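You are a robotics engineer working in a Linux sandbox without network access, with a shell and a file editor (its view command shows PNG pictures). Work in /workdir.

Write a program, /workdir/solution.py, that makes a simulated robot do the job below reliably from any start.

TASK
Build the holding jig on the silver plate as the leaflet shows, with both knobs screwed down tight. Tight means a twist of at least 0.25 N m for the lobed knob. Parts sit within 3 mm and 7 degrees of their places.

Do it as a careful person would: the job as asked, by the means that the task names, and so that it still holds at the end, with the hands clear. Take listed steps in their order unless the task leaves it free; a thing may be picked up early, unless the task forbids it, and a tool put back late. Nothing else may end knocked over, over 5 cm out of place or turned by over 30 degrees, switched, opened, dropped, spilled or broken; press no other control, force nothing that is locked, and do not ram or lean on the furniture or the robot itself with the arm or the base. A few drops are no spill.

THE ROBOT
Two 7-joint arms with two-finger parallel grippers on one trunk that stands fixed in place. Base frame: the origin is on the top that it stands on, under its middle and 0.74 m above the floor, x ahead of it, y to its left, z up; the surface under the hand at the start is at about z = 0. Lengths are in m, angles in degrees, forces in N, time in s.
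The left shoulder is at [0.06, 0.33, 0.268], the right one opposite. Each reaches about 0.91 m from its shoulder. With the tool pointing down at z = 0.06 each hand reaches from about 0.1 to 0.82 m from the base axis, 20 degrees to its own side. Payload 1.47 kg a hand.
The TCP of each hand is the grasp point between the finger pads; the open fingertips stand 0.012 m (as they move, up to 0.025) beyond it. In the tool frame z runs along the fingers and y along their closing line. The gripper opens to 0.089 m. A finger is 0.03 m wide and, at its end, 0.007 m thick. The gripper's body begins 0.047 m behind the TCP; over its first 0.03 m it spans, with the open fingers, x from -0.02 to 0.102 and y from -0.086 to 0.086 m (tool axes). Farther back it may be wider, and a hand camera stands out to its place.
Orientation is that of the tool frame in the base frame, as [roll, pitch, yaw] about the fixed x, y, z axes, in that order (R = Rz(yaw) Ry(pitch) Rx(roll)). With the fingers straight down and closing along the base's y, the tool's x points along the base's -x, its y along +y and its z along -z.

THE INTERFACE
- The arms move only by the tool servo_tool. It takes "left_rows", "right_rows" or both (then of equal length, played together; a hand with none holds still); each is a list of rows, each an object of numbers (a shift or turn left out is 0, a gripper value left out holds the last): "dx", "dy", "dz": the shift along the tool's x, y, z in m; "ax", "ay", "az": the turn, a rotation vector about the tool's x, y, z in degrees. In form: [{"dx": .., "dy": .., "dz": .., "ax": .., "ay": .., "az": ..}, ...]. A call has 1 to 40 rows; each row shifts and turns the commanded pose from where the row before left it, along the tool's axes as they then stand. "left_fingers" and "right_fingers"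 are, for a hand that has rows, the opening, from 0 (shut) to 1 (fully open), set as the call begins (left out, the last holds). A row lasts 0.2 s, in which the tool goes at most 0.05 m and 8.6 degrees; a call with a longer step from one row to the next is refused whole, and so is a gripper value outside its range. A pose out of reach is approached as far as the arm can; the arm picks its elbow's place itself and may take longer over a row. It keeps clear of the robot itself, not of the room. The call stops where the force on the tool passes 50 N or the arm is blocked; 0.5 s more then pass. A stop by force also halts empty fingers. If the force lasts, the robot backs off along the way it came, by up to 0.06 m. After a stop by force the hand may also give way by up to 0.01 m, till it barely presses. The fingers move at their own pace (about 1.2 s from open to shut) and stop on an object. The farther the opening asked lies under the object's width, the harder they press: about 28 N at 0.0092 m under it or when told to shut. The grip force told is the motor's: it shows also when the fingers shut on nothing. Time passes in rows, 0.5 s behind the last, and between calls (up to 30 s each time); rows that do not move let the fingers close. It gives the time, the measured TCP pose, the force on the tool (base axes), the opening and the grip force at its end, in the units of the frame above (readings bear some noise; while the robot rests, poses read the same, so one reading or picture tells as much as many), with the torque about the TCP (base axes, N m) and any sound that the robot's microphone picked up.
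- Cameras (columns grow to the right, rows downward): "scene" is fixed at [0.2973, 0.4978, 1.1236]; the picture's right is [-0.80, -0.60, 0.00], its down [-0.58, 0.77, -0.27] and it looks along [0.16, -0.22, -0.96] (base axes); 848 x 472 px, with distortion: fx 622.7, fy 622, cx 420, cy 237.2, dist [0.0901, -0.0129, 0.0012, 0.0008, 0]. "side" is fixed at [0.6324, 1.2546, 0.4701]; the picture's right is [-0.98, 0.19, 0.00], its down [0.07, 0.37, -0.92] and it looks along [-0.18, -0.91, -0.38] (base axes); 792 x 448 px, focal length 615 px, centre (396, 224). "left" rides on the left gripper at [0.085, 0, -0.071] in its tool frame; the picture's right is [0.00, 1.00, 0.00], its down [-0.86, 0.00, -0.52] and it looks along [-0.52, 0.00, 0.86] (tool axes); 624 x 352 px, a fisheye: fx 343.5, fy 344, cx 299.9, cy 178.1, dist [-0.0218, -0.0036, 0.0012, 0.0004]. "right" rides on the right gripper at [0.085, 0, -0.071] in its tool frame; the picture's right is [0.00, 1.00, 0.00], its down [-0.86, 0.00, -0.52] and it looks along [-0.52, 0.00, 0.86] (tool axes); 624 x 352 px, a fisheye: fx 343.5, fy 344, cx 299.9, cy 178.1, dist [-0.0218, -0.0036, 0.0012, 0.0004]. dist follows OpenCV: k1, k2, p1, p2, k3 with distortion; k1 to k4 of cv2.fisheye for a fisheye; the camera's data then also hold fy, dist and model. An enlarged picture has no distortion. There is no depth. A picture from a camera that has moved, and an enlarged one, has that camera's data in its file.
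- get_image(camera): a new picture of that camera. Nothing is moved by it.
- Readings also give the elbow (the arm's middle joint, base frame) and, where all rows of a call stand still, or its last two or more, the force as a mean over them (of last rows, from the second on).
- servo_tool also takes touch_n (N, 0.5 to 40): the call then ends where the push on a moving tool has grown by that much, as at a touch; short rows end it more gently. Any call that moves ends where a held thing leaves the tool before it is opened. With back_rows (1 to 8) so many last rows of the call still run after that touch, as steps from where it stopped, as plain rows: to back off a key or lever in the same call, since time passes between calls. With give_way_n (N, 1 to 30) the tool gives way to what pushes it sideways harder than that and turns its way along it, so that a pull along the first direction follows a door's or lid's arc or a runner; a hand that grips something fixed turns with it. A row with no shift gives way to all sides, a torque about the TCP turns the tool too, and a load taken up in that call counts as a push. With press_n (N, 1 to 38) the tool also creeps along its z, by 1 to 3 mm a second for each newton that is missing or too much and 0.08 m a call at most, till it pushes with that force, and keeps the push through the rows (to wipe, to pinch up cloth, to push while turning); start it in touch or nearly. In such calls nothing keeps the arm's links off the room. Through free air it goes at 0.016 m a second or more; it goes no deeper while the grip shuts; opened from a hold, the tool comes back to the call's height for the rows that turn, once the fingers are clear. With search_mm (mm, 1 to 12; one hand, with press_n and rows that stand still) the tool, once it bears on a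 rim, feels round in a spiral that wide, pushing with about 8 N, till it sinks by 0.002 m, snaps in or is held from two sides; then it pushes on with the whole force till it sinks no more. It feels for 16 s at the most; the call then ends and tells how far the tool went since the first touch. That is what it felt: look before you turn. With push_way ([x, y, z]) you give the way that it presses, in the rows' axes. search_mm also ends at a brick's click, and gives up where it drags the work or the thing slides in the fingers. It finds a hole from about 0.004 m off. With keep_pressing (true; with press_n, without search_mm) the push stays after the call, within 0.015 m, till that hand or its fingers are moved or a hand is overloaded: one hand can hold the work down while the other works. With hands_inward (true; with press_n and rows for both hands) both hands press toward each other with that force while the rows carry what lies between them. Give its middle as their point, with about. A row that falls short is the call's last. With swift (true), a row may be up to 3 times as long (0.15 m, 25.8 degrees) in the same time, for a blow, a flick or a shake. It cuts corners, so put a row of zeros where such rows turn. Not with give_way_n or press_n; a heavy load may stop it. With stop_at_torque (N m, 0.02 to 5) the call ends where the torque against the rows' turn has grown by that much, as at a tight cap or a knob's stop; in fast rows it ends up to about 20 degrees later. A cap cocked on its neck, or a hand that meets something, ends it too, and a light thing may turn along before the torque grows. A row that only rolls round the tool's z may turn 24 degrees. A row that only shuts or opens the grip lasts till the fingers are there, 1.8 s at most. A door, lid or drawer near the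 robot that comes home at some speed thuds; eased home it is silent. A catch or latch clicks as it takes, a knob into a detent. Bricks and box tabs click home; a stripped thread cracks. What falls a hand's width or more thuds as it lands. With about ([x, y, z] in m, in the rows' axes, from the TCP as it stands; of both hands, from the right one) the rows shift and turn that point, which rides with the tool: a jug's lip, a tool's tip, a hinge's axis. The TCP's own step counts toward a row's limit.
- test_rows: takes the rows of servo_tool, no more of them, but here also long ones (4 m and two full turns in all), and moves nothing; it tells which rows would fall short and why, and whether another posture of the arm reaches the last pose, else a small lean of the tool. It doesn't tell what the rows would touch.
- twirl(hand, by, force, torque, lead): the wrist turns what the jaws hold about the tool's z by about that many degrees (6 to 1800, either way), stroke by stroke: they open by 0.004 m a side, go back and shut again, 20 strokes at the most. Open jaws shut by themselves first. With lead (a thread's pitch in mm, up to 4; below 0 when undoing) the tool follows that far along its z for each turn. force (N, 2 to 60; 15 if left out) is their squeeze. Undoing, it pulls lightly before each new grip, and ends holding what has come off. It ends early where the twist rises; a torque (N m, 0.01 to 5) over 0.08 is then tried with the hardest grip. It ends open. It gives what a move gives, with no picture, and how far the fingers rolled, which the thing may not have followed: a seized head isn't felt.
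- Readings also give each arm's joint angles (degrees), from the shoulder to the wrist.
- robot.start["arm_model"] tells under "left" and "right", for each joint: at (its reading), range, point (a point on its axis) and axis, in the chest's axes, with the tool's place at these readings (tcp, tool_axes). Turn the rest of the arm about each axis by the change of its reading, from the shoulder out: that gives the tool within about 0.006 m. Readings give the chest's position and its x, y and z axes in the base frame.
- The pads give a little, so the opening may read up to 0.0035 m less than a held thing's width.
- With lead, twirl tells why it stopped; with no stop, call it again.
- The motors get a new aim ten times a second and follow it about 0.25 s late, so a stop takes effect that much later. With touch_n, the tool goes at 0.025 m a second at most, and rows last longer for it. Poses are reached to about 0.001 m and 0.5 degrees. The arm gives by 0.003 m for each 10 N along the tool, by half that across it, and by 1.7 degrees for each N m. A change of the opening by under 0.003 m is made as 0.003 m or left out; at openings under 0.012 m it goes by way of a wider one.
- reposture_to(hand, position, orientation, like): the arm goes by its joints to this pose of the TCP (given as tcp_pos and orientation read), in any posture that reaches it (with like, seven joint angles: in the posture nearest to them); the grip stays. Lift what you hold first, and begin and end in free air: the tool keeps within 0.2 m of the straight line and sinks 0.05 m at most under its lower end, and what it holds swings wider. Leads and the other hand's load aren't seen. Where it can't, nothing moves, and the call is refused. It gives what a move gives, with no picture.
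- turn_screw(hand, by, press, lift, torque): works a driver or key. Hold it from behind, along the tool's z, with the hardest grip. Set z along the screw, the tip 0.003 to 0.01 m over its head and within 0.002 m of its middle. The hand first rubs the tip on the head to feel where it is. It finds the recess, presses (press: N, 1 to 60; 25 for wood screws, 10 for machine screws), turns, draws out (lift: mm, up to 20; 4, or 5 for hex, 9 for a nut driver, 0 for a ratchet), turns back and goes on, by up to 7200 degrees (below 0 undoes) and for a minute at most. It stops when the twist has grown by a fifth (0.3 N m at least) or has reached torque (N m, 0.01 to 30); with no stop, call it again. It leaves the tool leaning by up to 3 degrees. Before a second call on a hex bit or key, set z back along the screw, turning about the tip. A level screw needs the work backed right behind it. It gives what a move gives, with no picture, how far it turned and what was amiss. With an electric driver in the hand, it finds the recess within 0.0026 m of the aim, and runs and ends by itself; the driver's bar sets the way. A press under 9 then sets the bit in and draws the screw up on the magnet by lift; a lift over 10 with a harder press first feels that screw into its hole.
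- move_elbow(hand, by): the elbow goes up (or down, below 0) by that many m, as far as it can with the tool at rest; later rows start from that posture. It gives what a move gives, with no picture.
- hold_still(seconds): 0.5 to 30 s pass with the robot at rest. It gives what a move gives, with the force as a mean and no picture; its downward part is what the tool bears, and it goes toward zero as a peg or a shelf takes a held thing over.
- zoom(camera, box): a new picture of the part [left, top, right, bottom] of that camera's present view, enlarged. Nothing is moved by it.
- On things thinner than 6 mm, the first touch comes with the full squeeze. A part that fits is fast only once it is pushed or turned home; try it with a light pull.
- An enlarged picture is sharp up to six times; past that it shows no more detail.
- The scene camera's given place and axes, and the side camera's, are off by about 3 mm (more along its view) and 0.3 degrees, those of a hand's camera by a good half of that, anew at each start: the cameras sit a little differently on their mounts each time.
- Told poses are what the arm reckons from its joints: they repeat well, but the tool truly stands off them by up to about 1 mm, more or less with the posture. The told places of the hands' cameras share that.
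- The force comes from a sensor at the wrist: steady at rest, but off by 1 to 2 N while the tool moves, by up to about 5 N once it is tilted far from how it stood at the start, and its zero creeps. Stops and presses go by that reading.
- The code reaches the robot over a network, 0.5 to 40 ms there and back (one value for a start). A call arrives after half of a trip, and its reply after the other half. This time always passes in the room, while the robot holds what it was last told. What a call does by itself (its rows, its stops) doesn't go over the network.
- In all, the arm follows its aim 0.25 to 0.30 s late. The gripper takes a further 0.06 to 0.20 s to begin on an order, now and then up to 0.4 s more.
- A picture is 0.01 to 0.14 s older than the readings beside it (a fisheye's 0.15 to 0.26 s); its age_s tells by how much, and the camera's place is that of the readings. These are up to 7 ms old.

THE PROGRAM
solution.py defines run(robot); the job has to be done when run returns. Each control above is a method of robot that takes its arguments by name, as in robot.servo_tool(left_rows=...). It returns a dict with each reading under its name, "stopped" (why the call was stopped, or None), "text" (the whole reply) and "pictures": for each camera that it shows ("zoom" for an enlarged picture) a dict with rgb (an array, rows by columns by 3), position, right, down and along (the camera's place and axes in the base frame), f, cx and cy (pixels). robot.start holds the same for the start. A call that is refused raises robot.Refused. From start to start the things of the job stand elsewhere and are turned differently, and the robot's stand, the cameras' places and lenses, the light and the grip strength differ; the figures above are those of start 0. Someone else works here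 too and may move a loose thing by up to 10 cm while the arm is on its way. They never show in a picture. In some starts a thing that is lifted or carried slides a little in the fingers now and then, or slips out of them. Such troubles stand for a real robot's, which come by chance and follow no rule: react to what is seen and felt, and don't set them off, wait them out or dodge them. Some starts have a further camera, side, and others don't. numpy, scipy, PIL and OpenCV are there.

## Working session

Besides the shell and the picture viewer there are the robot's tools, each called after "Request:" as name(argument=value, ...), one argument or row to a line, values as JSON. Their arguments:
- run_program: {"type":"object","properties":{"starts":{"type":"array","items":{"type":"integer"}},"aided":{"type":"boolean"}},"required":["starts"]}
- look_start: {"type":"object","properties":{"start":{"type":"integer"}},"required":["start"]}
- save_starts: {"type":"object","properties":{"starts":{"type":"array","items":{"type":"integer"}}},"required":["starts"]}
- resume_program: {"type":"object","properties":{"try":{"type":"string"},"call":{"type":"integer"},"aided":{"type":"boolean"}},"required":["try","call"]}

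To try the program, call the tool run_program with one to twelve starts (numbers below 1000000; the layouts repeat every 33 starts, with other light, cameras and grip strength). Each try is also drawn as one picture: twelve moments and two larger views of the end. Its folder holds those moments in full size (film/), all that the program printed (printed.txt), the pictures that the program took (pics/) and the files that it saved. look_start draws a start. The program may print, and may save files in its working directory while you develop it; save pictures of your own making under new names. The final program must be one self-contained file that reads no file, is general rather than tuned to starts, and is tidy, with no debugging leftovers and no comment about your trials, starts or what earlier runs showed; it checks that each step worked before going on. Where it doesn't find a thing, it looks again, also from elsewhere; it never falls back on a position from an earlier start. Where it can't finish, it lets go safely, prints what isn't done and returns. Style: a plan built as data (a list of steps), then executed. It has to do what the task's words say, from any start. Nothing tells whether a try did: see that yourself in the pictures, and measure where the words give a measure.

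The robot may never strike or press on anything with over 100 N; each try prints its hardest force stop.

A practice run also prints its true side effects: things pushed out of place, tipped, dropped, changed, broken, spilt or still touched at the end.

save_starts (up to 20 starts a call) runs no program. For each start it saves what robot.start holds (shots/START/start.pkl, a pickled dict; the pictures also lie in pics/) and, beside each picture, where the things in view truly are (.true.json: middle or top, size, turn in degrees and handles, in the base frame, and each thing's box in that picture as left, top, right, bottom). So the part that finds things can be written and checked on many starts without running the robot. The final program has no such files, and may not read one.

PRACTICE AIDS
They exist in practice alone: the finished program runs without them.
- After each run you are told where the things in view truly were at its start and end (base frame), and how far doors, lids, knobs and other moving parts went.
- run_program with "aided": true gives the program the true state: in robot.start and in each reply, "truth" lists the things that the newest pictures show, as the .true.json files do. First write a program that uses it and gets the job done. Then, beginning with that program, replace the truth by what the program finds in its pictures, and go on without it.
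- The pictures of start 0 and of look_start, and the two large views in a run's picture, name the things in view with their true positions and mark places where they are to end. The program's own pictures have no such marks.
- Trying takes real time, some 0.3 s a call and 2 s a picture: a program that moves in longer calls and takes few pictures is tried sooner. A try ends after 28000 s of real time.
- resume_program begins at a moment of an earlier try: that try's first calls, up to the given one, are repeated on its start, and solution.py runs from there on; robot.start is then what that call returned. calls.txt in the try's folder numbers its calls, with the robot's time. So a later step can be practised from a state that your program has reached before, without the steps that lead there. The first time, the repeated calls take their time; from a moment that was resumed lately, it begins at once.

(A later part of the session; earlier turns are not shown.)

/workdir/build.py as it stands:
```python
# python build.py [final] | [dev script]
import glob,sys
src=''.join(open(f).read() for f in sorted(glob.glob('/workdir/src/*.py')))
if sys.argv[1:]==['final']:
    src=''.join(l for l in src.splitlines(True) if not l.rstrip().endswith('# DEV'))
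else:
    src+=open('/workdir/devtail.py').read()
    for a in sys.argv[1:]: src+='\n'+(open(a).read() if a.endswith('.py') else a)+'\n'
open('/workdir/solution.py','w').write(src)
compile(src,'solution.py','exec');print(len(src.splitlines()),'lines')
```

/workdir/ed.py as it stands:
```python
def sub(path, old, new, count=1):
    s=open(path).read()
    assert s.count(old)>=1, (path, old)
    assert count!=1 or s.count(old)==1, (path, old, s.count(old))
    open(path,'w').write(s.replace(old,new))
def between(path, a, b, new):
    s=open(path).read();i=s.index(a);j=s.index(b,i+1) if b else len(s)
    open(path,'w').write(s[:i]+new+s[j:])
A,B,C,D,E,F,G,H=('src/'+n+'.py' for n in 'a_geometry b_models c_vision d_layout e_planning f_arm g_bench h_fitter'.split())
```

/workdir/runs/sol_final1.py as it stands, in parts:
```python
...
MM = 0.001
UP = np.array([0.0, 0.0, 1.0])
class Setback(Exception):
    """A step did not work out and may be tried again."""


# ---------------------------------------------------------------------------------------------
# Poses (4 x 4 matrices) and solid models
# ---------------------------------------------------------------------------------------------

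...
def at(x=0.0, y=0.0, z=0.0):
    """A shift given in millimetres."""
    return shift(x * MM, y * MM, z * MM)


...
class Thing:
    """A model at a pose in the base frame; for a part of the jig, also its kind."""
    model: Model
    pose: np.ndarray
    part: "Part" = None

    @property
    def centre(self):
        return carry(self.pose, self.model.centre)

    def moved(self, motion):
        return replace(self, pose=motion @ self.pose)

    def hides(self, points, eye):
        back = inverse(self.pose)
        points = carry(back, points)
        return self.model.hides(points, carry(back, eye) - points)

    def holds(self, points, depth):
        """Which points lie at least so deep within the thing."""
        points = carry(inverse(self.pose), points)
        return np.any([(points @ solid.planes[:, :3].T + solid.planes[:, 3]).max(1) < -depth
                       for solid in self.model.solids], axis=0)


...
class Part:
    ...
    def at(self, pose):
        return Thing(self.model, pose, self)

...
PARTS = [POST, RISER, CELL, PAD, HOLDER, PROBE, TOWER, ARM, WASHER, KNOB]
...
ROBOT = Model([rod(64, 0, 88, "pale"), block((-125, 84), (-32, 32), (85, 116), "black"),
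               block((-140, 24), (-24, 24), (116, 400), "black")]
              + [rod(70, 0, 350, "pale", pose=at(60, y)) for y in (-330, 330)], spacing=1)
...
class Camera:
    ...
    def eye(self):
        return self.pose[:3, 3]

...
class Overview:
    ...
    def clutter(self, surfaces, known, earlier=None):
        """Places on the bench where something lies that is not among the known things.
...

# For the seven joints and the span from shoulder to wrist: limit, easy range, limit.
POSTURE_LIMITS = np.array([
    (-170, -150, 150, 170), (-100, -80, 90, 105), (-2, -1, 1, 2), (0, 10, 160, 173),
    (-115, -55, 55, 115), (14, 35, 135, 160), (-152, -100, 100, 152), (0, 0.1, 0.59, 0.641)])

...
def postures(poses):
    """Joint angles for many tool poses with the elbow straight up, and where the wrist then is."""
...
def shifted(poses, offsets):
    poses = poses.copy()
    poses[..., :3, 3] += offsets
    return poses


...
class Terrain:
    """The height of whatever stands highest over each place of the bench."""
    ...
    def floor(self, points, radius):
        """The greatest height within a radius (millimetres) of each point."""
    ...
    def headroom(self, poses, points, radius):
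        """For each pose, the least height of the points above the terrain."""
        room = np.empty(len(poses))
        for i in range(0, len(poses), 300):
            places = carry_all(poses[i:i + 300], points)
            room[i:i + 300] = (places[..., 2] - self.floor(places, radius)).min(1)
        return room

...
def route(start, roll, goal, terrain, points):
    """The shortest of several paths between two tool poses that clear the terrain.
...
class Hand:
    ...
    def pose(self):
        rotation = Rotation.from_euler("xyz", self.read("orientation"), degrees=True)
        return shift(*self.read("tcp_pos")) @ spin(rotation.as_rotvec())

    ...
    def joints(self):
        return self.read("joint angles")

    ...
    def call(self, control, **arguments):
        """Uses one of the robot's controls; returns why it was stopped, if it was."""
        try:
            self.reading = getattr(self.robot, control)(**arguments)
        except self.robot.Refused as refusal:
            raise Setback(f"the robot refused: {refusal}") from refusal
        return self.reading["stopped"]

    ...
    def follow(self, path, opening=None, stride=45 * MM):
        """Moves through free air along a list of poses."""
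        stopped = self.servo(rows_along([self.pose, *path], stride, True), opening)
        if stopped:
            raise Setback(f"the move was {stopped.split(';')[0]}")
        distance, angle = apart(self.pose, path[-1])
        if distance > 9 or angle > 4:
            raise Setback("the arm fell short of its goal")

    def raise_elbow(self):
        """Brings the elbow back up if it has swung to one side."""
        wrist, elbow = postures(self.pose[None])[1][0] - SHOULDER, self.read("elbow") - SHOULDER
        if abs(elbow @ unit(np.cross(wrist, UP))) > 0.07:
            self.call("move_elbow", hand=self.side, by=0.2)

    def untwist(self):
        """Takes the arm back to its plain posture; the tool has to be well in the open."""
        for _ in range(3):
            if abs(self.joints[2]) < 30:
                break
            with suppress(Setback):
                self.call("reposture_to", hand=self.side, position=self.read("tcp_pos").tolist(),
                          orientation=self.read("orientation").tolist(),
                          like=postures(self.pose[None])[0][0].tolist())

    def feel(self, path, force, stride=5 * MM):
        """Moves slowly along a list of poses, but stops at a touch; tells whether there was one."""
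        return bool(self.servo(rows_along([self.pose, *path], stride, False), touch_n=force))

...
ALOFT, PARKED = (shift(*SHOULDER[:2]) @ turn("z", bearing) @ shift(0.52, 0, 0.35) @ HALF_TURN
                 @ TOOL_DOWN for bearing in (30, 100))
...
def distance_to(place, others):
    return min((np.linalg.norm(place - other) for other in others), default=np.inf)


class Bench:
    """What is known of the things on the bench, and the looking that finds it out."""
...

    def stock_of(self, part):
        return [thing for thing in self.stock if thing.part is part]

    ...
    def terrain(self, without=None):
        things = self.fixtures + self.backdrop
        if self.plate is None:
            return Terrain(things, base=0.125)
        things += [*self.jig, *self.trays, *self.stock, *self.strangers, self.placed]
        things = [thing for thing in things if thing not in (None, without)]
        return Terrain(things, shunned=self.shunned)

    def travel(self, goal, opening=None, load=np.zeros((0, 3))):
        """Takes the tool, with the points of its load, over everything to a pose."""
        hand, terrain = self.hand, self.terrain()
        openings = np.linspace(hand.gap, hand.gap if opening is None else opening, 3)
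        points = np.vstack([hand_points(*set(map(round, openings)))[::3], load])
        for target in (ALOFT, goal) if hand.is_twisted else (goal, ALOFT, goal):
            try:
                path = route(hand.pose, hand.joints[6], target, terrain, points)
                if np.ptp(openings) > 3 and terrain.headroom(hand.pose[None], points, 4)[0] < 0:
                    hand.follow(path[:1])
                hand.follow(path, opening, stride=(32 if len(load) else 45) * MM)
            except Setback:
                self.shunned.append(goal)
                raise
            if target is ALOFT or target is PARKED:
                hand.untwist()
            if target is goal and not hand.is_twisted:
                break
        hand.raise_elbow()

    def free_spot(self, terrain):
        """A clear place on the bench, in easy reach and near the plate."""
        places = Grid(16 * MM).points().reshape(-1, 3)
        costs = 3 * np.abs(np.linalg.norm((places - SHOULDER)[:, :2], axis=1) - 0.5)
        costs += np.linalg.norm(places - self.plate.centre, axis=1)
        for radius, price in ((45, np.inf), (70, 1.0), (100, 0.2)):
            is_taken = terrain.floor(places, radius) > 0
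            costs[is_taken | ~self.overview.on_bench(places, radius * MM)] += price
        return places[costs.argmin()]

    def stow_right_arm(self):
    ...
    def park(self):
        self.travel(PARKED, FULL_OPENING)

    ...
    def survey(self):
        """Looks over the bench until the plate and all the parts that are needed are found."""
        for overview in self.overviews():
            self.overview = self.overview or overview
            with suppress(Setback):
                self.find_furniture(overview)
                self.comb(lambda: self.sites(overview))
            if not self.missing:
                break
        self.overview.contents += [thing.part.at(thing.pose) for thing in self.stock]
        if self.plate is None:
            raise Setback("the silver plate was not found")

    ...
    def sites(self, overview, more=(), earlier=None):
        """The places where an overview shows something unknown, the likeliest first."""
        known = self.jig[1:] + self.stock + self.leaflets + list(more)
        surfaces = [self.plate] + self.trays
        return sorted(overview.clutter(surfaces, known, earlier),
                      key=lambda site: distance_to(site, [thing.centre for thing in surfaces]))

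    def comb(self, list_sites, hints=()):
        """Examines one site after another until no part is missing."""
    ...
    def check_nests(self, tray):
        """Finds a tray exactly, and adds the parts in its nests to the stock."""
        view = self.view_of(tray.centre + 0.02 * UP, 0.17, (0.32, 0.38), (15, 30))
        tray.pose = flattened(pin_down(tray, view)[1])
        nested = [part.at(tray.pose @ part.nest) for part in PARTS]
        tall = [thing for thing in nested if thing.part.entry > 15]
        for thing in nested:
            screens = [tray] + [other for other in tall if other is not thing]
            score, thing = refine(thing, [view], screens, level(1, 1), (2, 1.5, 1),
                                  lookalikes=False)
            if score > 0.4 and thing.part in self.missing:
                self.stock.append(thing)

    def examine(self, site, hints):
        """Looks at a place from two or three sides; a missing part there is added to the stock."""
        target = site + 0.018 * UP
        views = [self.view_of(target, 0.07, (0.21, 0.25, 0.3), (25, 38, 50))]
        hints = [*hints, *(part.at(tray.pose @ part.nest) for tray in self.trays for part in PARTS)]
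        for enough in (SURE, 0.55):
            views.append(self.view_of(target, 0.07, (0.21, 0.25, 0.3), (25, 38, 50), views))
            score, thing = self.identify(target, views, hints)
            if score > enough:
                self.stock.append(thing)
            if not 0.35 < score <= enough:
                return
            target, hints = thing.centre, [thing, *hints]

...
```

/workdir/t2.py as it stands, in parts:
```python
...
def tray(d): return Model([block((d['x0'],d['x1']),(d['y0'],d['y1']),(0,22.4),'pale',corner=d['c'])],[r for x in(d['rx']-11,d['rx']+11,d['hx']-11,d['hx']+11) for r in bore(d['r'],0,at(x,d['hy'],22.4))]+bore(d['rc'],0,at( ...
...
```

```bash
cd /workdir && grep -v nest runs/023_start20/log.txt | cut -c1-200 | head -50; cut -c1-420 runs/023_start20/moves.txt | sed -n 14,50p
```

```text
9 #-1 locate [0.86, 0.32]
9 #-1 locate [0.4, 0.33]
9 #-1 locate [0.73, 0.94]
9 #-1 locate [0.35, 0.35]
20 #0 calibrate -130 0.83
24 #1 calibrate -45 0.85
29 #2 calibrate 45 0.85
33 #3 calibrate 130 0.74
33 #3 mount (-0.16 0.48 -1.16) (0.09 -0.09 0.00) rest 0.19 thing[428.8 275.8 60.0 y-43.8 t0.0]
33 #3 locate [0.39, 0.6]
33 #3 locate [0.42, 0.62]
33 #3 locate [0.23, 0.22]
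45 #4 follow 1.72 0.30
45 #5 sites (753.38 466.34 0.00) (300.88 -22.77 0.00) (710.81 355.58 0.00) (219.49 -95.64 0.00) (-85.02 16.52 0.00) (-31.99 -334.26 0.00)
56 #7 identify 2 None 0
56 #7 identify 2 probe holder[756.8 470.8 16.6 y157.6 t110.3] 0.84
56 #7 sites (300.88 -22.77 0.00) (710.81 355.58 0.00) (219.49 -95.64 0.00) (-85.02 16.52 0.00) (-31.99 -334.26 0.00)
72 #9 identify 2 None 0
72 #9 identify 2 probe holder[305.2 -26.4 16.5 y133.8 t110.4] 0.77
72 #9 sites (710.81 355.58 0.00) (219.49 -95.64 0.00) (-85.02 16.52 0.00) (-31.99 -334.26 0.00)
83 #9 follow 1.97 0.50
87 #11 identify 2 None 0
87 #11 identify 2 riser block[712.7 356.5 20.0 y11.3 t0.4] 0.83
87 #11 sites (219.49 -95.64 0.00) (-85.02 16.52 0.00) (-31.99 -334.26 0.00)
96 #11 follow 2.69 0.22
99 #13 identify 2 None 0
99 #13 identify 2 load cell[225.0 -98.9 15.0 y-4.6 t0.7] 0.68
99 #13 identify 2 load cell[225.0 -98.9 15.0 y141.4 t0.9] 0.68
104 #14 identify 3 load cell[225.1 -98.9 15.1 y-4.4 t0.6] 0.69
104 #14 identify 3 load cell[225.1 -98.9 15.1 y-4.4 t0.6] 0.69
104 #14 identify 3 load cell[225.1 -99.0 15.2 y141.4 t0.6] 0.69
104 #14 sites (-85.02 16.52 0.00) (-31.99 -334.26 0.00)
115 #14 follow 2.77 0.53
120 #15 follow 78.32 25.01
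122 #15 follow 977.81 175.21
123 #15 follow 979.58 176.81
126 #15 follow 978.67 178.10
126 #15 sites (-85.02 16.52 0.00) (-31.99 -334.26 0.00)
129 #15 follow 961.27 175.17
130 #15 follow 909.40 170.83
131 #15 follow 909.54 170.82
132 #15 follow 909.53 170.82
132 #15 sites (-85.02 16.52 0.00) (-31.99 -334.26 0.00)
133 #15 follow 909.54 170.82
134 #15 follow 909.54 170.82
135 #15 follow 909.54 170.82
135 #15 === STEP 0 left stop post
135 #15 choose stop post[555.1 431.5 47.5 y-135.0 t0.0] 3.02 grasp (-0.00 0.00 55.48) 0.00 15
138 #15 follow 910.60 170.87
138 #15 SETBACK stop post the arm fell short of its goal
67.2 servo_tool {'left_fingers': 1.0, 'left_rows': 21} -> [0.3, -0.0799, 0.1133] F[0.0, -0.3, 0.2] M[0.03, 0.0, 0.0] gap88.9 q[24, 29, 46, 106, -28, 74, -8] left joints allow a turn about the tool's z of: [190.0, -190.0]
68.5 move_elbow {'hand': 'left', 'by': 0.2} -> [0.3003, -0.0796, 0.1132] F[0.1, -0.3, 0.3] M[0.03, 0.01, 0.0] gap88.9 q[54, 22, 11, 107, -13, 69, -19] left hand out of reach, approached as far as the arm can: row 1
72.4 servo_tool {'left_fingers': 1.0, 'left_rows': 16} -> [0.3563, -0.0373, 0.1126] F[-0.2, 0.2, 0.3] M[-0.03, -0.05, 0.01] gap88.9 q[45, 20, 2, 109, 10, 67, 27] left joints allow a turn about the tool's z of: [210.0, -160.0]
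83.3 servo_tool {'left_fingers': 1.0, 'left_rows': 22} -> [0.6977, 0.4102, 0.1135] F[0.3, 0.3, 0.2] M[-0.04, 0.03, -0.01] gap88.9 q[4, 43, -25, 79, 39, 67, 72] left joints allow a turn about the tool's z of: [290.0, -110.0]
86.8 servo_tool {'left_fingers': 1.0, 'left_rows': 14} -> [0.7203, 0.3614, 0.1286] F[0.2, 0.4, 0.3] M[-0.05, 0.02, 0.0] gap88.9 q[14, 41, -22, 80, 14, 57, 20] left joints allow a turn about the tool's z of: [220.0, -170.0]
95.8 servo_tool {'left_fingers': 1.0, 'left_rows': 25} -> [0.2762, -0.0823, 0.1115] F[0.2, 0.3, 0.4] M[-0.04, 0.0, 0.01] gap88.9 q[51, 13, 4, 121, 21, 54, 57] left joints allow a turn about the tool's z of: [240.0, -120.0]
98.6 servo_tool {'left_fingers': 1.0, 'left_rows': 11} -> [0.2454, -0.1211, 0.1227] F[0.1, 0.1, 0.3] M[-0.02, 0.0, 0.01] gap88.9 q[59, 15, 8, 115, 1, 57, 21] left joints allow a turn about the tool's z of: [230.0, -160.0]
103.7 servo_tool {'left_fingers': 1.0, 'left_rows': 6} -> [0.2308, -0.1093, 0.126] F[0.5, -0.1, 0.8] M[0.02, 0.08, 0.0] gap88.9 q[60, 5, 10, 131, -3, 38, 12] left joints allow a turn about the tool's z of: [190.0, -160.0]
115.4 servo_tool {'left_fingers': 1.0, 'left_rows': 21} -> [-0.0857, -0.1078, 0.1695] F[0.7, -0.2, 0.6] M[0.0, 0.1, 0.04] gap88.9 q[82, 17, 27, 105, -2, 77, 19] left joints allow a turn about the tool's z of: [240.0, -160.0]
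119.6 servo_tool {'left_fingers': 1.0, 'left_rows': 15} -> [-0.2104, -0.0618, 0.1713] F[0.4, 0.0, 0.4] M[0.0, 0.06, 0.01] gap88.9 q[70, 79, 104, 97, -72, 119, 17] left hand out of reach, approached as far as the arm can: row 9 (row 9: the arm would meet the robot's body; short by 0.008 m and 4.0 degrees) | left joints allow a turn about the tool's z of: [120.0, 0.0]
120.9 servo_tool {'left_fingers': 1.0, 'left_rows': 40} -> [-0.2105, -0.0615, 0.2733] F[0.5, 0.0, 0.4] M[0.0, 0.08, 0.01] gap88.9 q[78, 77, 117, 85, -72, 134, 18] left hand out of reach, approached as far as the arm can: row 3 (row 3: the arm would meet the robot's body; short by 0.017 m and 0.0 degrees) | left joints allow a turn about the tool's z of: [10.0, 0.0]
121.6 servo_tool {'left_fingers': 1.0, 'left_rows': 9} -> [-0.2127, -0.0636, 0.2716] F[0.4, 0.2, 0.3] M[-0.03, 0.07, 0.01] gap88.9 q[79, 76, 116, 84, -72, 134, 17] left hand out of reach, approached as far as the arm can: row 1 (row 1: the arm would meet the robot's body; short by 0.042 m and 4.0 degrees) | left joints allow a turn about the tool's z of: [0.0, -10.0]
122.5 servo_tool {'left_fingers': 1.0, 'left_rows': 40} -> [-0.2067, -0.0606, 0.2964] F[0.5, 0.0, 0.2] M[0.0, 0.08, 0.01] gap88.9 q[80, 75, 119, 82, -72, 137, 18] left hand out of reach, approached as far as the arm can: row 1 (row 1: the arm would meet the robot's body; short by 0.015 m and 0.0 degrees) | left joints allow a turn about the tool's z of: [0.0, 0.0]
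123.3 servo_tool {'left_fingers': 1.0, 'left_rows': 5} -> [-0.2111, -0.0703, 0.2942] F[0.2, 0.0, 0.1] M[0.01, 0.03, 0.02] gap88.9 q[80, 74, 117, 80, -72, 135, 16] left hand out of reach, approached as far as the arm can: row 1 (row 1: the arm would meet the robot's body; short by 0.033 m and 3.0 degrees) | left joints allow a turn about the tool's z of: [0.0, -20.0]
124.8 servo_tool {'left_fingers': 1.0, 'left_rows': 40} -> [-0.1798, -0.0553, 0.3832] F[0.3, 0.0, 0.4] M[-0.01, 0.06, 0.01] gap88.9 q[80, 64, 121, 70, -67, 143, 16] left hand out of reach, approached as far as the arm can: row 3 (row 3: the arm would meet the robot's body; short by 0.012 m and 0.0 degrees) | left joints allow a turn about the tool's z of: [30.0, 0.0]
125.6 servo_tool {'left_fingers': 1.0, 'left_rows': 5} -> [-0.1957, -0.0873, 0.3742] F[0.2, -0.5, 0.3] M[0.07, 0.06, 0.03] gap88.9 q[86, 62, 115, 61, -72, 141, 11] left hand out of reach, approached as far as the arm can: row 1 (row 1: the arm would meet the robot's body; short by 0.007 m and 1.0 degrees) | left joints allow a turn about the tool's z of: [0.0, -20.0]
127.5 servo_tool {'left_fingers': 1.0, 'left_rows': 40} -> [-0.1684, -0.0733, 0.4243] F[0.0, 0.1, 0.0] M[0.0, 0.01, 0.01] gap88.9 q[84, 55, 115, 55, -68, 144, 10] left hand out of reach, approached as far as the arm can: row 4 (row 4: the arm would meet the robot's body; short by 0.006 m and 0.0 degrees) | left joints allow a turn about the tool's z of: [50.0, 0.0]
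128.7 servo_tool {'left_fingers': 1.0, 'left_rows': 3} -> [-0.1722, -0.0831, 0.4216] F[0.7, 0.2, 0.5] M[-0.04, 0.11, 0.01] gap88.9 q[86, 55, 113, 52, -70, 144, 8] left joints allow a turn about the tool's z of: [30.0, -170.0]
130.2 servo_tool {'left_fingers': 1.0, 'left_rows': 37} -> [-0.1257, -0.0546, 0.4334] F[0.4, 0.1, 0.6] M[-0.03, 0.07, 0.01] gap88.9 q[75, 59, 125, 65, -65, 147, 21] left hand out of reach, approached as far as the arm can: row 4 (row 4: the arm would meet the robot's body; short by 0.027 m and 2.0 degrees) | left joints allow a turn about the tool's z of: [40.0, 0.0]
131.1 servo_tool {'left_fingers': 1.0, 'left_rows': 33} -> [-0.126, -0.0545, 0.4334] F[0.3, -0.2, 0.1] M[0.03, 0.04, 0.02] gap88.9 q[75, 59, 125, 64, -65, 147, 21] left hand out of reach, approached as far as the arm can: row 1 (row 1: the arm would meet the robot's body; short by 0.045 m and 3.0 degrees) | left joints allow a turn about the tool's z of: [40.0, 0.0]
132.0 servo_tool {'left_fingers': 1.0, 'left_rows': 33} -> [-0.126, -0.0545, 0.4333] F[0.3, -0.1, 0.1] M[0.02, 0.05, 0.02] gap88.9 q[75, 59, 125, 64, -65, 147, 21] left hand out of reach, approached as far as the arm can: row 1 (row 1: the arm would meet the robot's body; short by 0.045 m and 3.0 degrees) | left joints allow a turn about the tool's z of: [40.0, 0.0]
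133.2 servo_tool {'left_rows': 33} -> [-0.126, -0.0545, 0.4334] F[0.4, -0.1, 0.2] M[0.01, 0.06, 0.02] gap88.9 q[75, 59, 125, 64, -65, 147, 21] left hand out of reach, approached as far as the arm can: row 1 (row 1: the arm would meet the robot's body; short by 0.045 m and 3.0 degrees) | left joints allow a turn about the tool's z of: [40.0, 0.0]
134.1 servo_tool {'left_rows': 33} -> [-0.126, -0.0545, 0.4334] F[0.4, -0.1, 0.0] M[0.02, 0.05, 0.01] gap88.9 q[75, 59, 125, 64, -65, 147, 21] left hand out of reach, approached as far as the arm can: row 1 (row 1: the arm would meet the robot's body; short by 0.045 m and 3.0 degrees) | left joints allow a turn about the tool's z of: [40.0, 0.0]
135.0 servo_tool {'left_rows': 33} -> [-0.126, -0.0545, 0.4334] F[0.3, -0.1, 0.1] M[0.02, 0.04, 0.02] gap88.9 q[75, 59, 125, 64, -65, 147, 21] left hand out of reach, approached as far as the arm can: row 1 (row 1: the arm would meet the robot's body; short by 0.045 m and 3.0 degrees) | left joints allow a turn about the tool's z of: [40.0, 0.0]
138.1 servo_tool {'left_fingers': 0.28, 'left_rows': 36} -> [-0.1259, -0.0545, 0.445] F[0.2, 0.2, 0.3] M[-0.04, 0.04, 0.0] gap25.4 q[77, 57, 124, 61, -65, 148, 18] left hand out of reach, approached as far as the arm can: row 3 (row 3: the arm would meet the robot's body; short by 0.039 m and 3.0 degrees) | left joints allow a turn about the tool's z of: [40.0, 0.0]
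140.8 servo_tool {'left_fingers': 0.28, 'left_rows': 33} -> [-0.1259, -0.0545, 0.445] F[0.4, 0.2, 0.4] M[-0.04, 0.07, 0.01] gap25.4 q[77, 57, 124, 61, -66, 148, 18] left hand out of reach, approached as far as the arm can: row 1 (row 1: the arm would meet the robot's body; short by 0.044 m and 3.0 degrees) | left joints allow a turn about the tool's z of: [40.0, 0.0]
143.4 servo_tool {'left_fingers': 0.28, 'left_rows': 33} -> [-0.1259, -0.0545, 0.445] F[0.3, 0.3, 0.3] M[-0.05, 0.05, 0.01] gap25.4 q[77, 57, 124, 61, -66, 148, 18] left hand out of reach, approached as far as the arm can: row 1 (row 1: the arm would meet the robot's body; short by 0.044 m and 3.0 degrees) | left joints allow a turn about the tool's z of: [40.0, 0.0]
146.2 servo_tool {'left_fingers': 0.28, 'left_rows': 33} -> [-0.1259, -0.0545, 0.445] F[0.4, 0.2, 0.4] M[-0.05, 0.07, 0.01] gap25.4 q[77, 57, 124, 61, -66, 148, 18] left hand out of reach, approached as far as the arm can: row 1 (row 1: the arm would meet the robot's body; short by 0.044 m and 3.0 degrees) | left joints allow a turn about the tool's z of: [40.0, 0.0]
149.0 servo_tool {'left_fingers': 0.28, 'left_rows': 33} -> [-0.1259, -0.0545, 0.445] F[0.4, 0.2, 0.4] M[-0.04, 0.08, 0.01] gap25.4 q[77, 57, 124, 61, -66, 148, 18] left hand out of reach, approached as far as the arm can: row 1 (row 1: the arm would meet the robot's body; short by 0.044 m and 3.0 degrees) | left joints allow a turn about the tool's z of: [40.0, 0.0]
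151.8 servo_tool {'left_fingers': 0.28, 'left_rows': 33} -> [-0.1259, -0.0545, 0.445] F[0.4, 0.2, 0.2] M[-0.03, 0.07, 0.01] gap25.4 q[77, 57, 124, 61, -66, 148, 18] left hand out of reach, approached as far as the arm can: row 1 (row 1: the arm would meet the robot's body; short by 0.044 m and 3.0 degrees) | left joints allow a turn about the tool's z of: [40.0, 0.0]
154.6 servo_tool {'left_fingers': 0.28, 'left_rows': 33} -> [-0.1259, -0.0545, 0.445] F[0.5, 0.2, 0.4] M[-0.04, 0.09, 0.01] gap25.4 q[77, 57, 124, 61, -66, 148, 18] left hand out of reach, approached as far as the arm can: row 1 (row 1: the arm would meet the robot's body; short by 0.044 m and 3.0 degrees) | left joints allow a turn about the tool's z of: [40.0, 0.0]
157.6 servo_tool {'left_fingers': 0.28, 'left_rows': 33} -> [-0.1259, -0.0545, 0.445] F[0.5, 0.2, 0.3] M[-0.04, 0.08, 0.01] gap25.4 q[77, 57, 124, 61, -66, 148, 18] left hand out of reach, approached as far as the arm can: row 1 (row 1: the arm would meet the robot's body; short by 0.044 m and 3.0 degrees) | left joints allow a turn about the tool's z of: [40.0, 0.0]
160.0 servo_tool {'left_fingers': 0.28, 'left_rows': 33} -> [-0.1259, -0.0545, 0.445] F[0.5, 0.3, 0.3] M[-0.05, 0.08, 0.01] gap25.4 q[77, 57, 124, 61, -66, 148, 18] left hand out of reach, approached as far as the arm can: row 1 (row 1: the arm would meet the robot's body; short by 0.044 m and 3.0 degrees) | left joints allow a turn about the tool's z of: [40.0, 0.0]
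162.7 servo_tool {'left_fingers': 0.28, 'left_rows': 33} -> [-0.1259, -0.0545, 0.445] F[0.5, 0.2, 0.3] M[-0.04, 0.08, 0.01] gap25.4 q[77, 57, 124, 61, -66, 148, 18] left hand out of reach, approached as far as the arm can: row 1 (row 1: the arm would meet the robot's body; short by 0.044 m and 3.0 degrees) | left joints allow a turn about the tool's z of: [40.0, 0.0]
165.5 servo_tool {'left_fingers': 0.28, 'left_rows': 33} -> [-0.1259, -0.0545, 0.445] F[0.4, 0.3, 0.3] M[-0.06, 0.07, 0.0] gap25.4 q[77, 57, 124, 61, -66, 148, 18] left hand out of reach, approached as far as the arm can: row 1 (row 1: the arm would meet the robot's body; short by 0.044 m and 3.0 degrees) | left joints allow a turn about the tool's z of: [40.0, 0.0]
168.0 servo_tool {'left_fingers': 0.28, 'left_rows': 33} -> [-0.1259, -0.0545, 0.445] F[0.4, 0.2, 0.3] M[-0.04, 0.07, 0.01] gap25.4 q[77, 57, 124, 61, -66, 148, 18] left hand out of reach, approached as far as the arm can: row 1 (row 1: the arm would meet the robot's body; short by 0.044 m and 3.0 degrees) | left joints allow a turn about the tool's z of: [40.0, 0.0]
170.7 servo_tool {'left_fingers': 0.28, 'left_rows': 33} -> [-0.1259, -0.0545, 0.445] F[0.4, 0.3, 0.3] M[-0.04, 0.07, 0.0] gap25.4 q[77, 57, 124, 61, -66, 148, 18] left hand out of reach, approached as far as the arm can: row 1 (row 1: the arm would meet the robot's body; short by 0.044 m and 3.0 degrees) | left joints allow a turn about the tool's z of: [40.0, 0.0]
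```

```bash
cd /workdir && grep nest runs/023_start20/log.txt | cut -c1-200; cut -c1-200 runs/023_start20/moves.txt | sed -n 8,13p
```

```text
40 #4 nest stop post[100.3 17.0 47.6 y-137.1 t0.0] 0.64
40 #4 nest riser block[160.9 -14.1 31.7 y-136.4 t0.0] 0.70
40 #4 nest load cell[190.3 100.3 28.9 y-137.1 t0.0] 0.01
40 #4 nest rest pad[76.7 82.2 28.7 y-137.3 t0.0] 0.84
40 #4 nest probe holder[225.7 44.4 37.7 y-137.2 t0.0] 0.19
40 #4 nest touch probe[144.3 57.8 41.3 y-137.2 t0.0] 0.61
40 #4 nest clamp tower[292.2 105.5 57.1 y-137.1 t0.0] 0.67
40 #4 nest clamp arm[252.9 158.7 32.2 y-137.0 t0.0] 0.67
40 #4 nest brass washer[205.4 201.8 32.3 y-137.1 t0.0] 0.61
40 #4 nest lobed knob[141.3 142.0 33.1 y-107.1 t0.0] 0.77
45 #5 nest stop post[555.1 431.5 47.5 y-135.0 t0.0] 0.55
45 #5 nest riser block[615.2 404.7 31.7 y-135.0 t0.0] 0.18
45 #5 nest load cell[641.9 518.5 28.9 y-135.0 t0.0] 0.36
45 #5 nest rest pad[529.0 495.7 28.7 y-134.9 t0.0] 0.81
45 #5 nest probe holder[681.0 463.6 37.7 y-135.8 t0.0] 0.20
45 #5 nest touch probe[597.5 474.0 41.4 y-135.1 t0.0] 0.60
45 #5 nest clamp tower[744.2 526.6 57.2 y-134.6 t0.0] 0.67
45 #5 nest clamp arm[702.4 578.7 32.3 y-135.0 t0.0] 0.58
45 #5 nest brass washer[653.3 620.0 32.3 y-135.0 t0.0] 0.51
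45 #5 nest lobed knob[591.1 558.1 33.2 y-104.9 t0.0] 0.76
33.2 servo_tool {'left_fingers': 1.0, 'left_rows': 14} -> [0.4236, 0.2755, 0.17] F[0.2, -0.3, 0.3] M[0.04, 0.02, 0.0] gap88.9 q[-28, -19, 35, 143, 14, 53, 119] left joints allow a turn about the tool'
39.0 servo_tool {'left_fingers': 1.0, 'left_rows': 15} -> [0.2333, 0.1482, 0.2354] F[0.1, 0.0, 0.3] M[0.0, 0.02, 0.0] gap88.9 q[12, -52, 27, 152, 20, 78, 70] left joints allow a turn about the tool's 
40.1 move_elbow {'hand': 'left', 'by': 0.2} -> [0.2332, 0.1483, 0.2351] F[0.1, 0.1, 0.1] M[-0.01, 0.02, 0.01] gap88.9 q[26, -48, 18, 153, 12, 75, 79] left hand out of reach, approached as far as the a
45.2 servo_tool {'left_fingers': 1.0, 'left_rows': 20} -> [0.5949, 0.5776, 0.2338] F[0.1, -0.5, 0.2] M[0.07, 0.01, 0.02] gap88.9 q[-18, 24, -9, 85, 2, 72, 93] left joints allow a turn about the tool's
48.2 servo_tool {'left_fingers': 1.0, 'left_rows': 7} -> [0.6913, 0.5286, 0.1393] F[-0.1, 0.2, 0.0] M[-0.03, -0.02, 0.01] gap88.9 q[-20, 37, -3, 82, 24, 56, 100] left joints allow a turn about the too
56.1 servo_tool {'left_fingers': 1.0, 'left_rows': 36} -> [0.725, 0.4165, 0.1132] F[0.2, -0.2, -0.1] M[0.05, 0.03, 0.02] gap88.9 q[-22, 42, 25, 84, -41, 54, -100] left joints allow a turn about the to
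```

View /workdir/runs/022_start20/pics/005_scene.png

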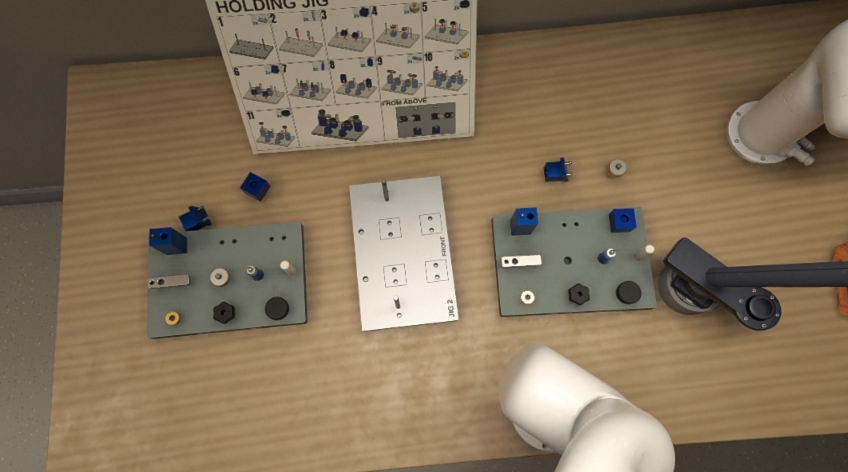

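```bash
cd /workdir && cat dv.py | head -60; cat > t.py <<'E'
import re,glob,collections,numpy as np
sc=collections.defaultdict(list)
for d in sorted(glob.glob('runs/01[5-9]_start*'))+['runs/023_start20']:
    for l in open(d+'/log.txt'):
        m=re.match(r'\d+ #\d+ nest (.*)\[.*\] ([\d.]+)',l)
        if m: sc[m.group(1)].append(float(m.group(2)))
for k,v in sc.items():
    print('%-14s'%k,np.histogram(v,np.arange(0,1.01,.05))[0])
E
python t.py
```

```text
# dev prelude: loads the dev build and helpers
import subprocess,glob,json,time,sys,pickle
subprocess.run([sys.executable,'/workdir/build.py'],stdout=subprocess.DEVNULL) if 0 else None
_src=''.join(open(f).read() for f in sorted(glob.glob('/workdir/src/*.py')))+open('/workdir/devtail.py').read()
open('/workdir/all.py','w').write(_src);exec(compile(_src,'/workdir/all.py','exec'))
np.set_printoptions(suppress=True,linewidth=170,precision=2)
exec('def yaw'+open('/workdir/dimfit.py').read().split('def yaw')[1])
def picture(path):
    d=json.load(open(path+'.json'));d['rgb']=cv2.imread(path+'.png')[...,::-1].copy();return d
def scene_of(run,k=1): return picture(sorted(glob.glob(run+'/pics/*_scene.png'))[k][:-4])
def state(run,n):
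    s=pickle.load(open(f'runs/{run}/state{n}.pkl','rb'))
    b=Bench.__new__(Bench);b.needed=PARTS*2;b.plate=Thing(PLATE,s['plate']);b.shunned=[];b.hand=None;b.placed=b.lost=None
    for k in ('trays','leaflets','stock','strangers'): setattr(b,k,[_unpack(x) for x in s[k]])
    b.built=[(st.part,st.seat) for st in PLAN[:n]];b.fixtures=[Thing(ROBOT,np.eye(4))]
    b.overview=Overview.__new__(Overview);b.overview.grid=Grid(4*MM);b.overview.bench=cv2.imdecode(np.frombuffer(s['mask'],np.uint8),0)
    return b
def records(path):
    with open(path+'/views.pkl','rb') as f:
        while True:
            try: yield pickle.load(f)
            except EOFError: return
def as_view(r):
    p=dict(r['picture']);p['rgb']=cv2.imdecode(p['rgb'],1)
    v=View(p,r['pose'],[Thing(fingers(round(r['gap'])),r['tool'])]);v.tool=r['tool'];v.things=[_unpack(x) for x in r['things']];v.t=r['t'];v.truth=r['truth'];v.gap=r['gap']
    return v
class Views:
    def __init__(s,run): s.r=list(records(run if run.startswith('runs') else 'runs/'+run))
    def __getitem__(s,i): return as_view(s.r[i])
    def __len__(s): return len(s.r)
stop post      [ 0  0  0  0  0  0  0  0  3  5 17 22 17 23 11 11  1  0  0  0]
riser block    [ 0  0  0 29 63  0  0  0  0  0  0  2  4  9  3  0  0  0  0  0]
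load cell      [67  0  0  0  0  0  6  5  8 10  7  7  0  0  0  0  0  0  0  0]
rest pad       [ 0  0  0  0  0  0  0  0  0  0  0  0  0  0  0  9 48 47  6  0]
probe holder   [ 0  0  0 41 35  1  0  0  0  0  0  2  3  4  8 10  6  0  0  0]
touch probe    [ 0  0  0  0  0  0  0  0  0  0  1 25 36 47  1  0  0  0  0  0]
clamp tower    [ 0  0  0  0  0  0  0  0  0  0  0  1 11 46 37 13  2  0  0  0]
clamp arm      [ 0  0  0  0  0  0  0  0  5 23  8 13  9 48  4  0  0  0  0  0]
brass washer   [ 0  0  0  0  0  0  0  0  0  4 13 47 34 12  0  0  0  0  0  0]
lobed knob     [ 0  0  0  0  0  0  0  0  0  0  0  0  0  1 12 60 33  4  0  0]
```

```bash
cd /workdir && grep -E " (119\.6|135\.0|115\.4) " runs/023_start20/calls.txt; for f in $(grep -lE "nest load cell.*\] 0\.3" runs/01[5-9]_start*/log.txt); do echo $f $(grep -E "nest load cell.*\] 0\.3" $f | cut -d' ' -f5-) '|' $(grep -E "identify.*load cell" $f | head -8 | awk '{print $7,$8,$(NF)}' | tr '\n' ';'); done | cut -c1-260; python - <<'E'
import cv2,glob,numpy as np
ims=[]
for n in (20,21,22,25,30,24):
    p=sorted(glob.glob(f'/workdir/runs/022_start{n}/pics/*_scene.png'))[1]
    im=cv2.imread(p);im=cv2.resize(im,(640,356));cv2.putText(im,str(n),(10,30),0,1,(0,0,255),2);ims.append(im)
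cv2.imwrite('/workdir/v/scenes.png',np.vstack([np.hstack(ims[i:i+2]) for i in (0,2,4)]))
E
```

```text
39 115.4 s servo_tool
40 115.4 s zoom
41 119.6 s servo_tool
55 135.0 s servo_tool
runs/015_start39/log.txt cell[681.4 581.4 28.9 y-131.4 t0.0] 0.33 | 216.8 16.2 0.24;223.5 15.2 0.28;-277.3 15.8 0.19;-264.1 17.9 0.23;581.5 28.0 0.62;581.5 28.0 0.62;581.5 28.0 0.62;581.5 28.0 0.66;
runs/015_start40/log.txt cell[712.3 603.1 28.9 y-136.1 t0.0] 0.35 | 602.9 28.9 0.64;602.9 28.9 0.64;602.9 28.9 0.64;602.4 29.0 0.69;602.4 29.0 0.69;602.4 29.0 0.69;-45.6 15.3 0.74;
runs/016_start49/log.txt cell[681.4 570.0 28.9 y-138.1 t0.0] 0.39 | 570.0 29.4 0.70;570.0 29.4 0.70;570.0 29.4 0.70;570.0 29.4 0.71;570.0 29.4 0.71;570.0 29.4 0.71;9.0 14.4 0.62;9.0 14.4 0.62;
runs/017_start45/log.txt cell[664.3 566.8 28.9 y-137.0 t0.0] 0.39 | 566.9 28.0 0.72;566.9 28.0 0.72;566.9 28.0 0.72;566.9 27.9 0.72;-22.6 15.1 0.73;
runs/018_start67/log.txt cell[676.6 554.9 28.9 y-135.1 t0.0] 0.38 | 554.7 29.0 0.74;
runs/018_start69/log.txt cell[675.7 562.4 28.9 y-129.7 t0.0] 0.35 | 562.4 27.9 0.64;562.4 27.9 0.64;562.4 27.9 0.64;562.4 27.9 0.67;562.4 27.9 0.67;562.4 27.9 0.67;22.1 14.8 0.71;22.3 14.9 0.71;
runs/018_start73/log.txt cell[711.9 602.2 28.8 y-136.3 t0.0] 0.34 | 602.2 28.5 0.75;-45.3 15.0 0.68;-45.3 15.0 0.68;-45.3 15.0 0.70;-45.3 15.0 0.70;-45.3 15.0 0.70;601.6 28.9 0.74;
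runs/018_start77/log.txt cell[660.3 566.8 28.9 y-128.4 t0.0] 0.34 | 566.8 28.0 0.64;566.8 28.0 0.64;566.8 28.0 0.64;566.9 28.1 0.66;566.9 28.1 0.66;566.9 28.1 0.66;
runs/019_start111/log.txt cell[666.2 566.8 28.9 y-137.1 t0.0] 0.33 | 566.8 28.8 0.59;566.8 28.8 0.59;566.8 28.8 0.59;566.2 28.4 0.62;566.2 28.4 0.62;566.2 28.4 0.62;-23.2 15.4 0.74;
runs/019_start138/log.txt cell[681.2 581.8 28.9 y-131.7 t0.0] 0.39 | 581.0 28.8 0.64;581.0 28.8 0.64;581.0 28.8 0.64;581.9 29.0 0.67;581.9 29.0 0.67;581.9 29.0 0.67;
```

View /workdir/v/scenes.png

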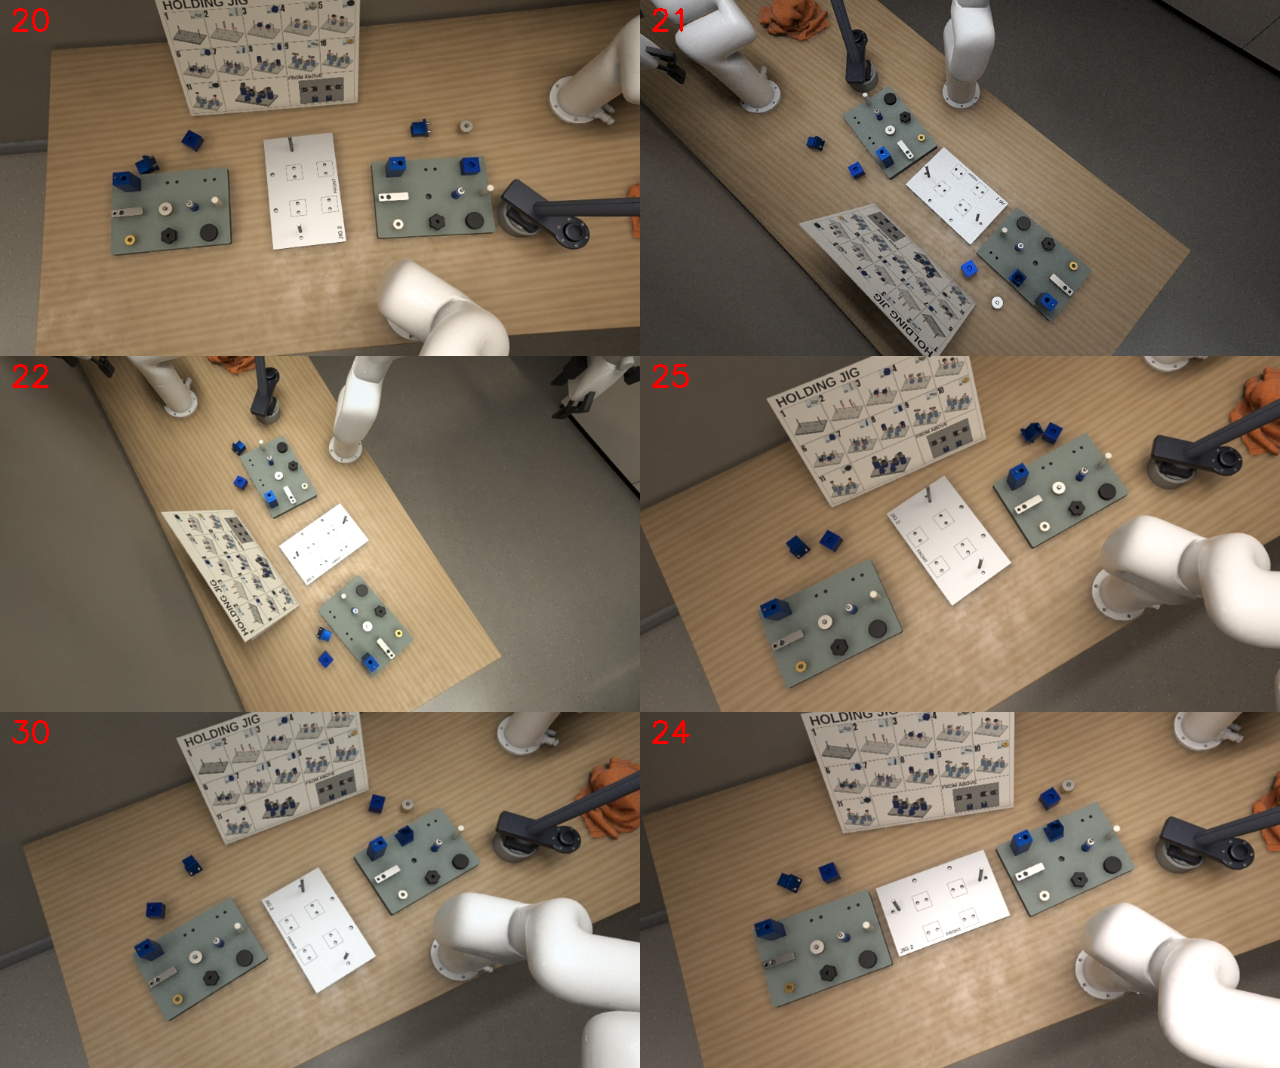

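```bash
cd /workdir && cp -r src src_bak8 && cat > e1.py <<'E'
from ed import *
sub(E,'''# For the seven joints and the span from shoulder to wrist: limit, easy range, limit.
POSTURE_LIMITS = np.array([
    (-170, -150, 150, 170),''','''# For the seven joints and the span from shoulder to wrist: limit, easy range, limit.
# The first joint's upper limit keeps the arm from reaching behind the trunk.
POSTURE_LIMITS = np.array([
    (-170, -150, 88, 100),''')
between(F,'''    def untwist(self):''','''    def feel(''','''    def unfold(self, pose):
        """Takes the arm by its joints to its plain posture at a pose, high over everything."""
        angles = Rotation.from_matrix(pose[:3, :3]).as_euler("xyz", degrees=True).tolist()
        for _ in range(3):
            with suppress(Setback):
                return self.call("reposture_to", hand=self.side, position=pose[:3, 3].tolist(),
                                 orientation=angles, like=postures(pose[None])[0][0].tolist())

''')
sub(F,'''            raise Setback("the arm fell short of its goal")''','''            raise Cramped("the arm fell short of its goal")''')
sub(A,'''    """A step did not work out and may be tried again."""
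''','''    """A step did not work out and may be tried again."""


class Cramped(Setback):
    """The arm has come to the end of a joint, or close to the robot's own body."""
''')
between(G,'''        for target in (ALOFT, goal) if''','''    def free_spot(''','''        for target in (ALOFT, goal) if hand.is_twisted else (goal, ALOFT, goal):
            try:
                path = route(hand.pose, hand.joints[6], target, terrain, points)
                if np.ptp(openings) > 3 and terrain.headroom(hand.pose[None], points, 4)[0] < 0:
                    hand.follow(path[:1])
                hand.follow(path, opening, stride=(32 if len(load) else 45) * MM)
            except Setback as setback:
                self.shunned.append(goal)
                if isinstance(setback, Cramped):
                    self.extricate()
                raise
            if (target is ALOFT or target is PARKED) and abs(hand.joints[2]) > 30:
                hand.unfold(target)
            if target is goal and not hand.is_twisted:
                break
        hand.raise_elbow()

    def extricate(self):
        """Lifts the hand as far as it will go and, if that is high enough, unfolds the arm."""
        hand = self.hand
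        hand.feel([shifted(hand.pose, max(ALOFT[2, 3] - hand.pose[2, 3], MM) * UP)], 15)
        if hand.pose[2, 3] > 0.25:
            hand.unfold(ALOFT)

''')
sub(G,'''    def stock_of(self, part):''','''    @property
    def nests(self):
        """All the parts as they would sit in the trays."""
        return [part.at(tray.pose @ part.nest) for tray in self.trays for part in PARTS]

    def stock_of(self, part):''')
sub(G,'''                self.comb(lambda: self.sites(overview))
''','''                self.comb(lambda: self.sites(overview))
                self.comb(lambda: [nest.pose[:3, 3] for nest in self.nests
                                   if nest.part in self.missing])
''')
sub(G,'''        hints = [*hints, *(part.at(tray.pose @ part.nest) for tray in self.trays for part in PARTS)]
''','''        hints = [*hints, *self.nests]
''')
sub(G,'''        surfaces = [self.plate] + self.trays
        return sorted(overview.clutter(surfaces, known, earlier),
                      key=lambda site: distance_to(site, [thing.centre for thing in surfaces]))
''','''        surfaces, robot = [self.plate] + self.trays, Terrain([Thing(ROBOT, np.eye(4))])
        return sorted((site for site in overview.clutter(surfaces, known, earlier)
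                       if not robot.floor(site, 25)),
                      key=lambda site: distance_to(site, [thing.centre for thing in surfaces]))
''')
sub(G,'''            if score > 0.4 and thing.part in self.missing:
                self.stock.append(thing)
''','''            if score > 0.4 and thing.part in self.missing:
                self.stock.append(thing)
            elif score > 0.27:
                doubtful.append(thing)
        for thing in doubtful:
            self.examine(thing.pose[:3, 3], [thing])
''')
sub(G,'''        tall = [thing for thing in nested if thing.part.entry > 15]
''','''        tall, doubtful = [thing for thing in nested if thing.part.entry > 15], []
''')
E
python e1.py && cat > x_exp.py <<'E'
def run(robot):
    b=Bench(robot,[]);h=b.hand
    print(h.pose[:3,3],h.joints)
    b.extricate()
    print(h.pose[:3,3],h.joints)
    b.park()
    print(h.pose[:3,3],h.joints)
E
python build.py x_exp.py
```

```text
2442 lines
```

Request:
resume_program(
  try="023_start20",
  call=41,
  aided=true,
)

```text
start 20: the program ran to its end; ended at 134 s after 4 calls; force stops 0; side effects: none; picture: runs/024_start20/film.png
truly, at the start (base frame, m): jig plate middle [0.429, 0.276, 0.06], turned -44.0 degrees; riser block middle [0.712, 0.357, 0.021], turned 101.0 degrees; load cell middle [0.641, 0.518, 0.029], turned -135.0 degrees; rest pad middle [0.528, 0.496, 0.029], turned -135.0 degrees; probe holder middle [0.756, 0.471, 0.017], turned 158.0 degrees; touch probe middle [0.597, 0.474, 0.041], turned -135.0 degrees; stop post middle [0.554, 0.431, 0.047], turned -135.0 degrees; clamp tower middle [0.743, 0.527, 0.057], turned -135.0 degrees; clamp arm middle [0.702, 0.579, 0.032], turned -135.0 degrees;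 brass washer middle [0.653, 0.62, 0.032], turned -135.0 degrees; riser block middle [0.16, -0.014, 0.032], turned -137.0 degrees; load cell middle [0.224, -0.098, 0.016], turned 100.0 degrees; rest pad middle [0.075, 0.082, 0.029], turned -137.0 degrees; probe holder middle [0.305, -0.026, 0.017], turned 133.0 degrees; touch probe middle [0.143, 0.058, 0.041], turned -137.0 degrees; stop post middle [0.099, 0.017, 0.047], turned -137.0 degrees
truly, at the end (base frame, m): jig plate middle [0.429, 0.276, 0.06], turned -44.0 degrees; riser block middle [0.712, 0.357, 0.021], turned 101.0 degrees; load cell middle [0.641, 0.518, 0.029], turned -135.0 degrees; rest pad middle [0.528, 0.496, 0.029], turned -135.0 degrees; probe holder middle [0.756, 0.471, 0.017], turned 158.0 degrees; touch probe middle [0.597, 0.474, 0.041], turned -135.0 degrees; stop post middle [0.554, 0.431, 0.047], turned -135.0 degrees; clamp tower middle [0.743, 0.527, 0.057], turned -135.0 degrees; clamp arm middle [0.702, 0.579, 0.032], turned -135.0 degrees; brass washer middle [0.653, 0.62, 0.032], turned -135.0 degrees; riser block middle [0.16, -0.014, 0.032], turned -137.0 degrees; load cell middle [0.224, -0.098, 0.016], turned 100.0 degrees; rest pad middle [0.075, 0.082, 0.029], turned -137.0 degrees; probe holder middle [0.305, -0.026, 0.017], turned 133.0 degrees; touch probe middle [0.143, 0.058, 0.041], turned -137.0 degrees; stop post middle [0.099, 0.017, 0.047], turned -137.0 degrees
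[-0.2103 -0.0615  0.1713] [ 70.3  78.8 104.2  97.4 -71.5 119.2  17.4]
[0.5098 0.5903 0.35  ] [-28.3   8.5  -2.1  86.7   0.4  84.8  -0.2]
[-0.0306  0.8415  0.3499] [-98.    8.7  -2.3  86.2   0.4  85.2  -0.5]
```

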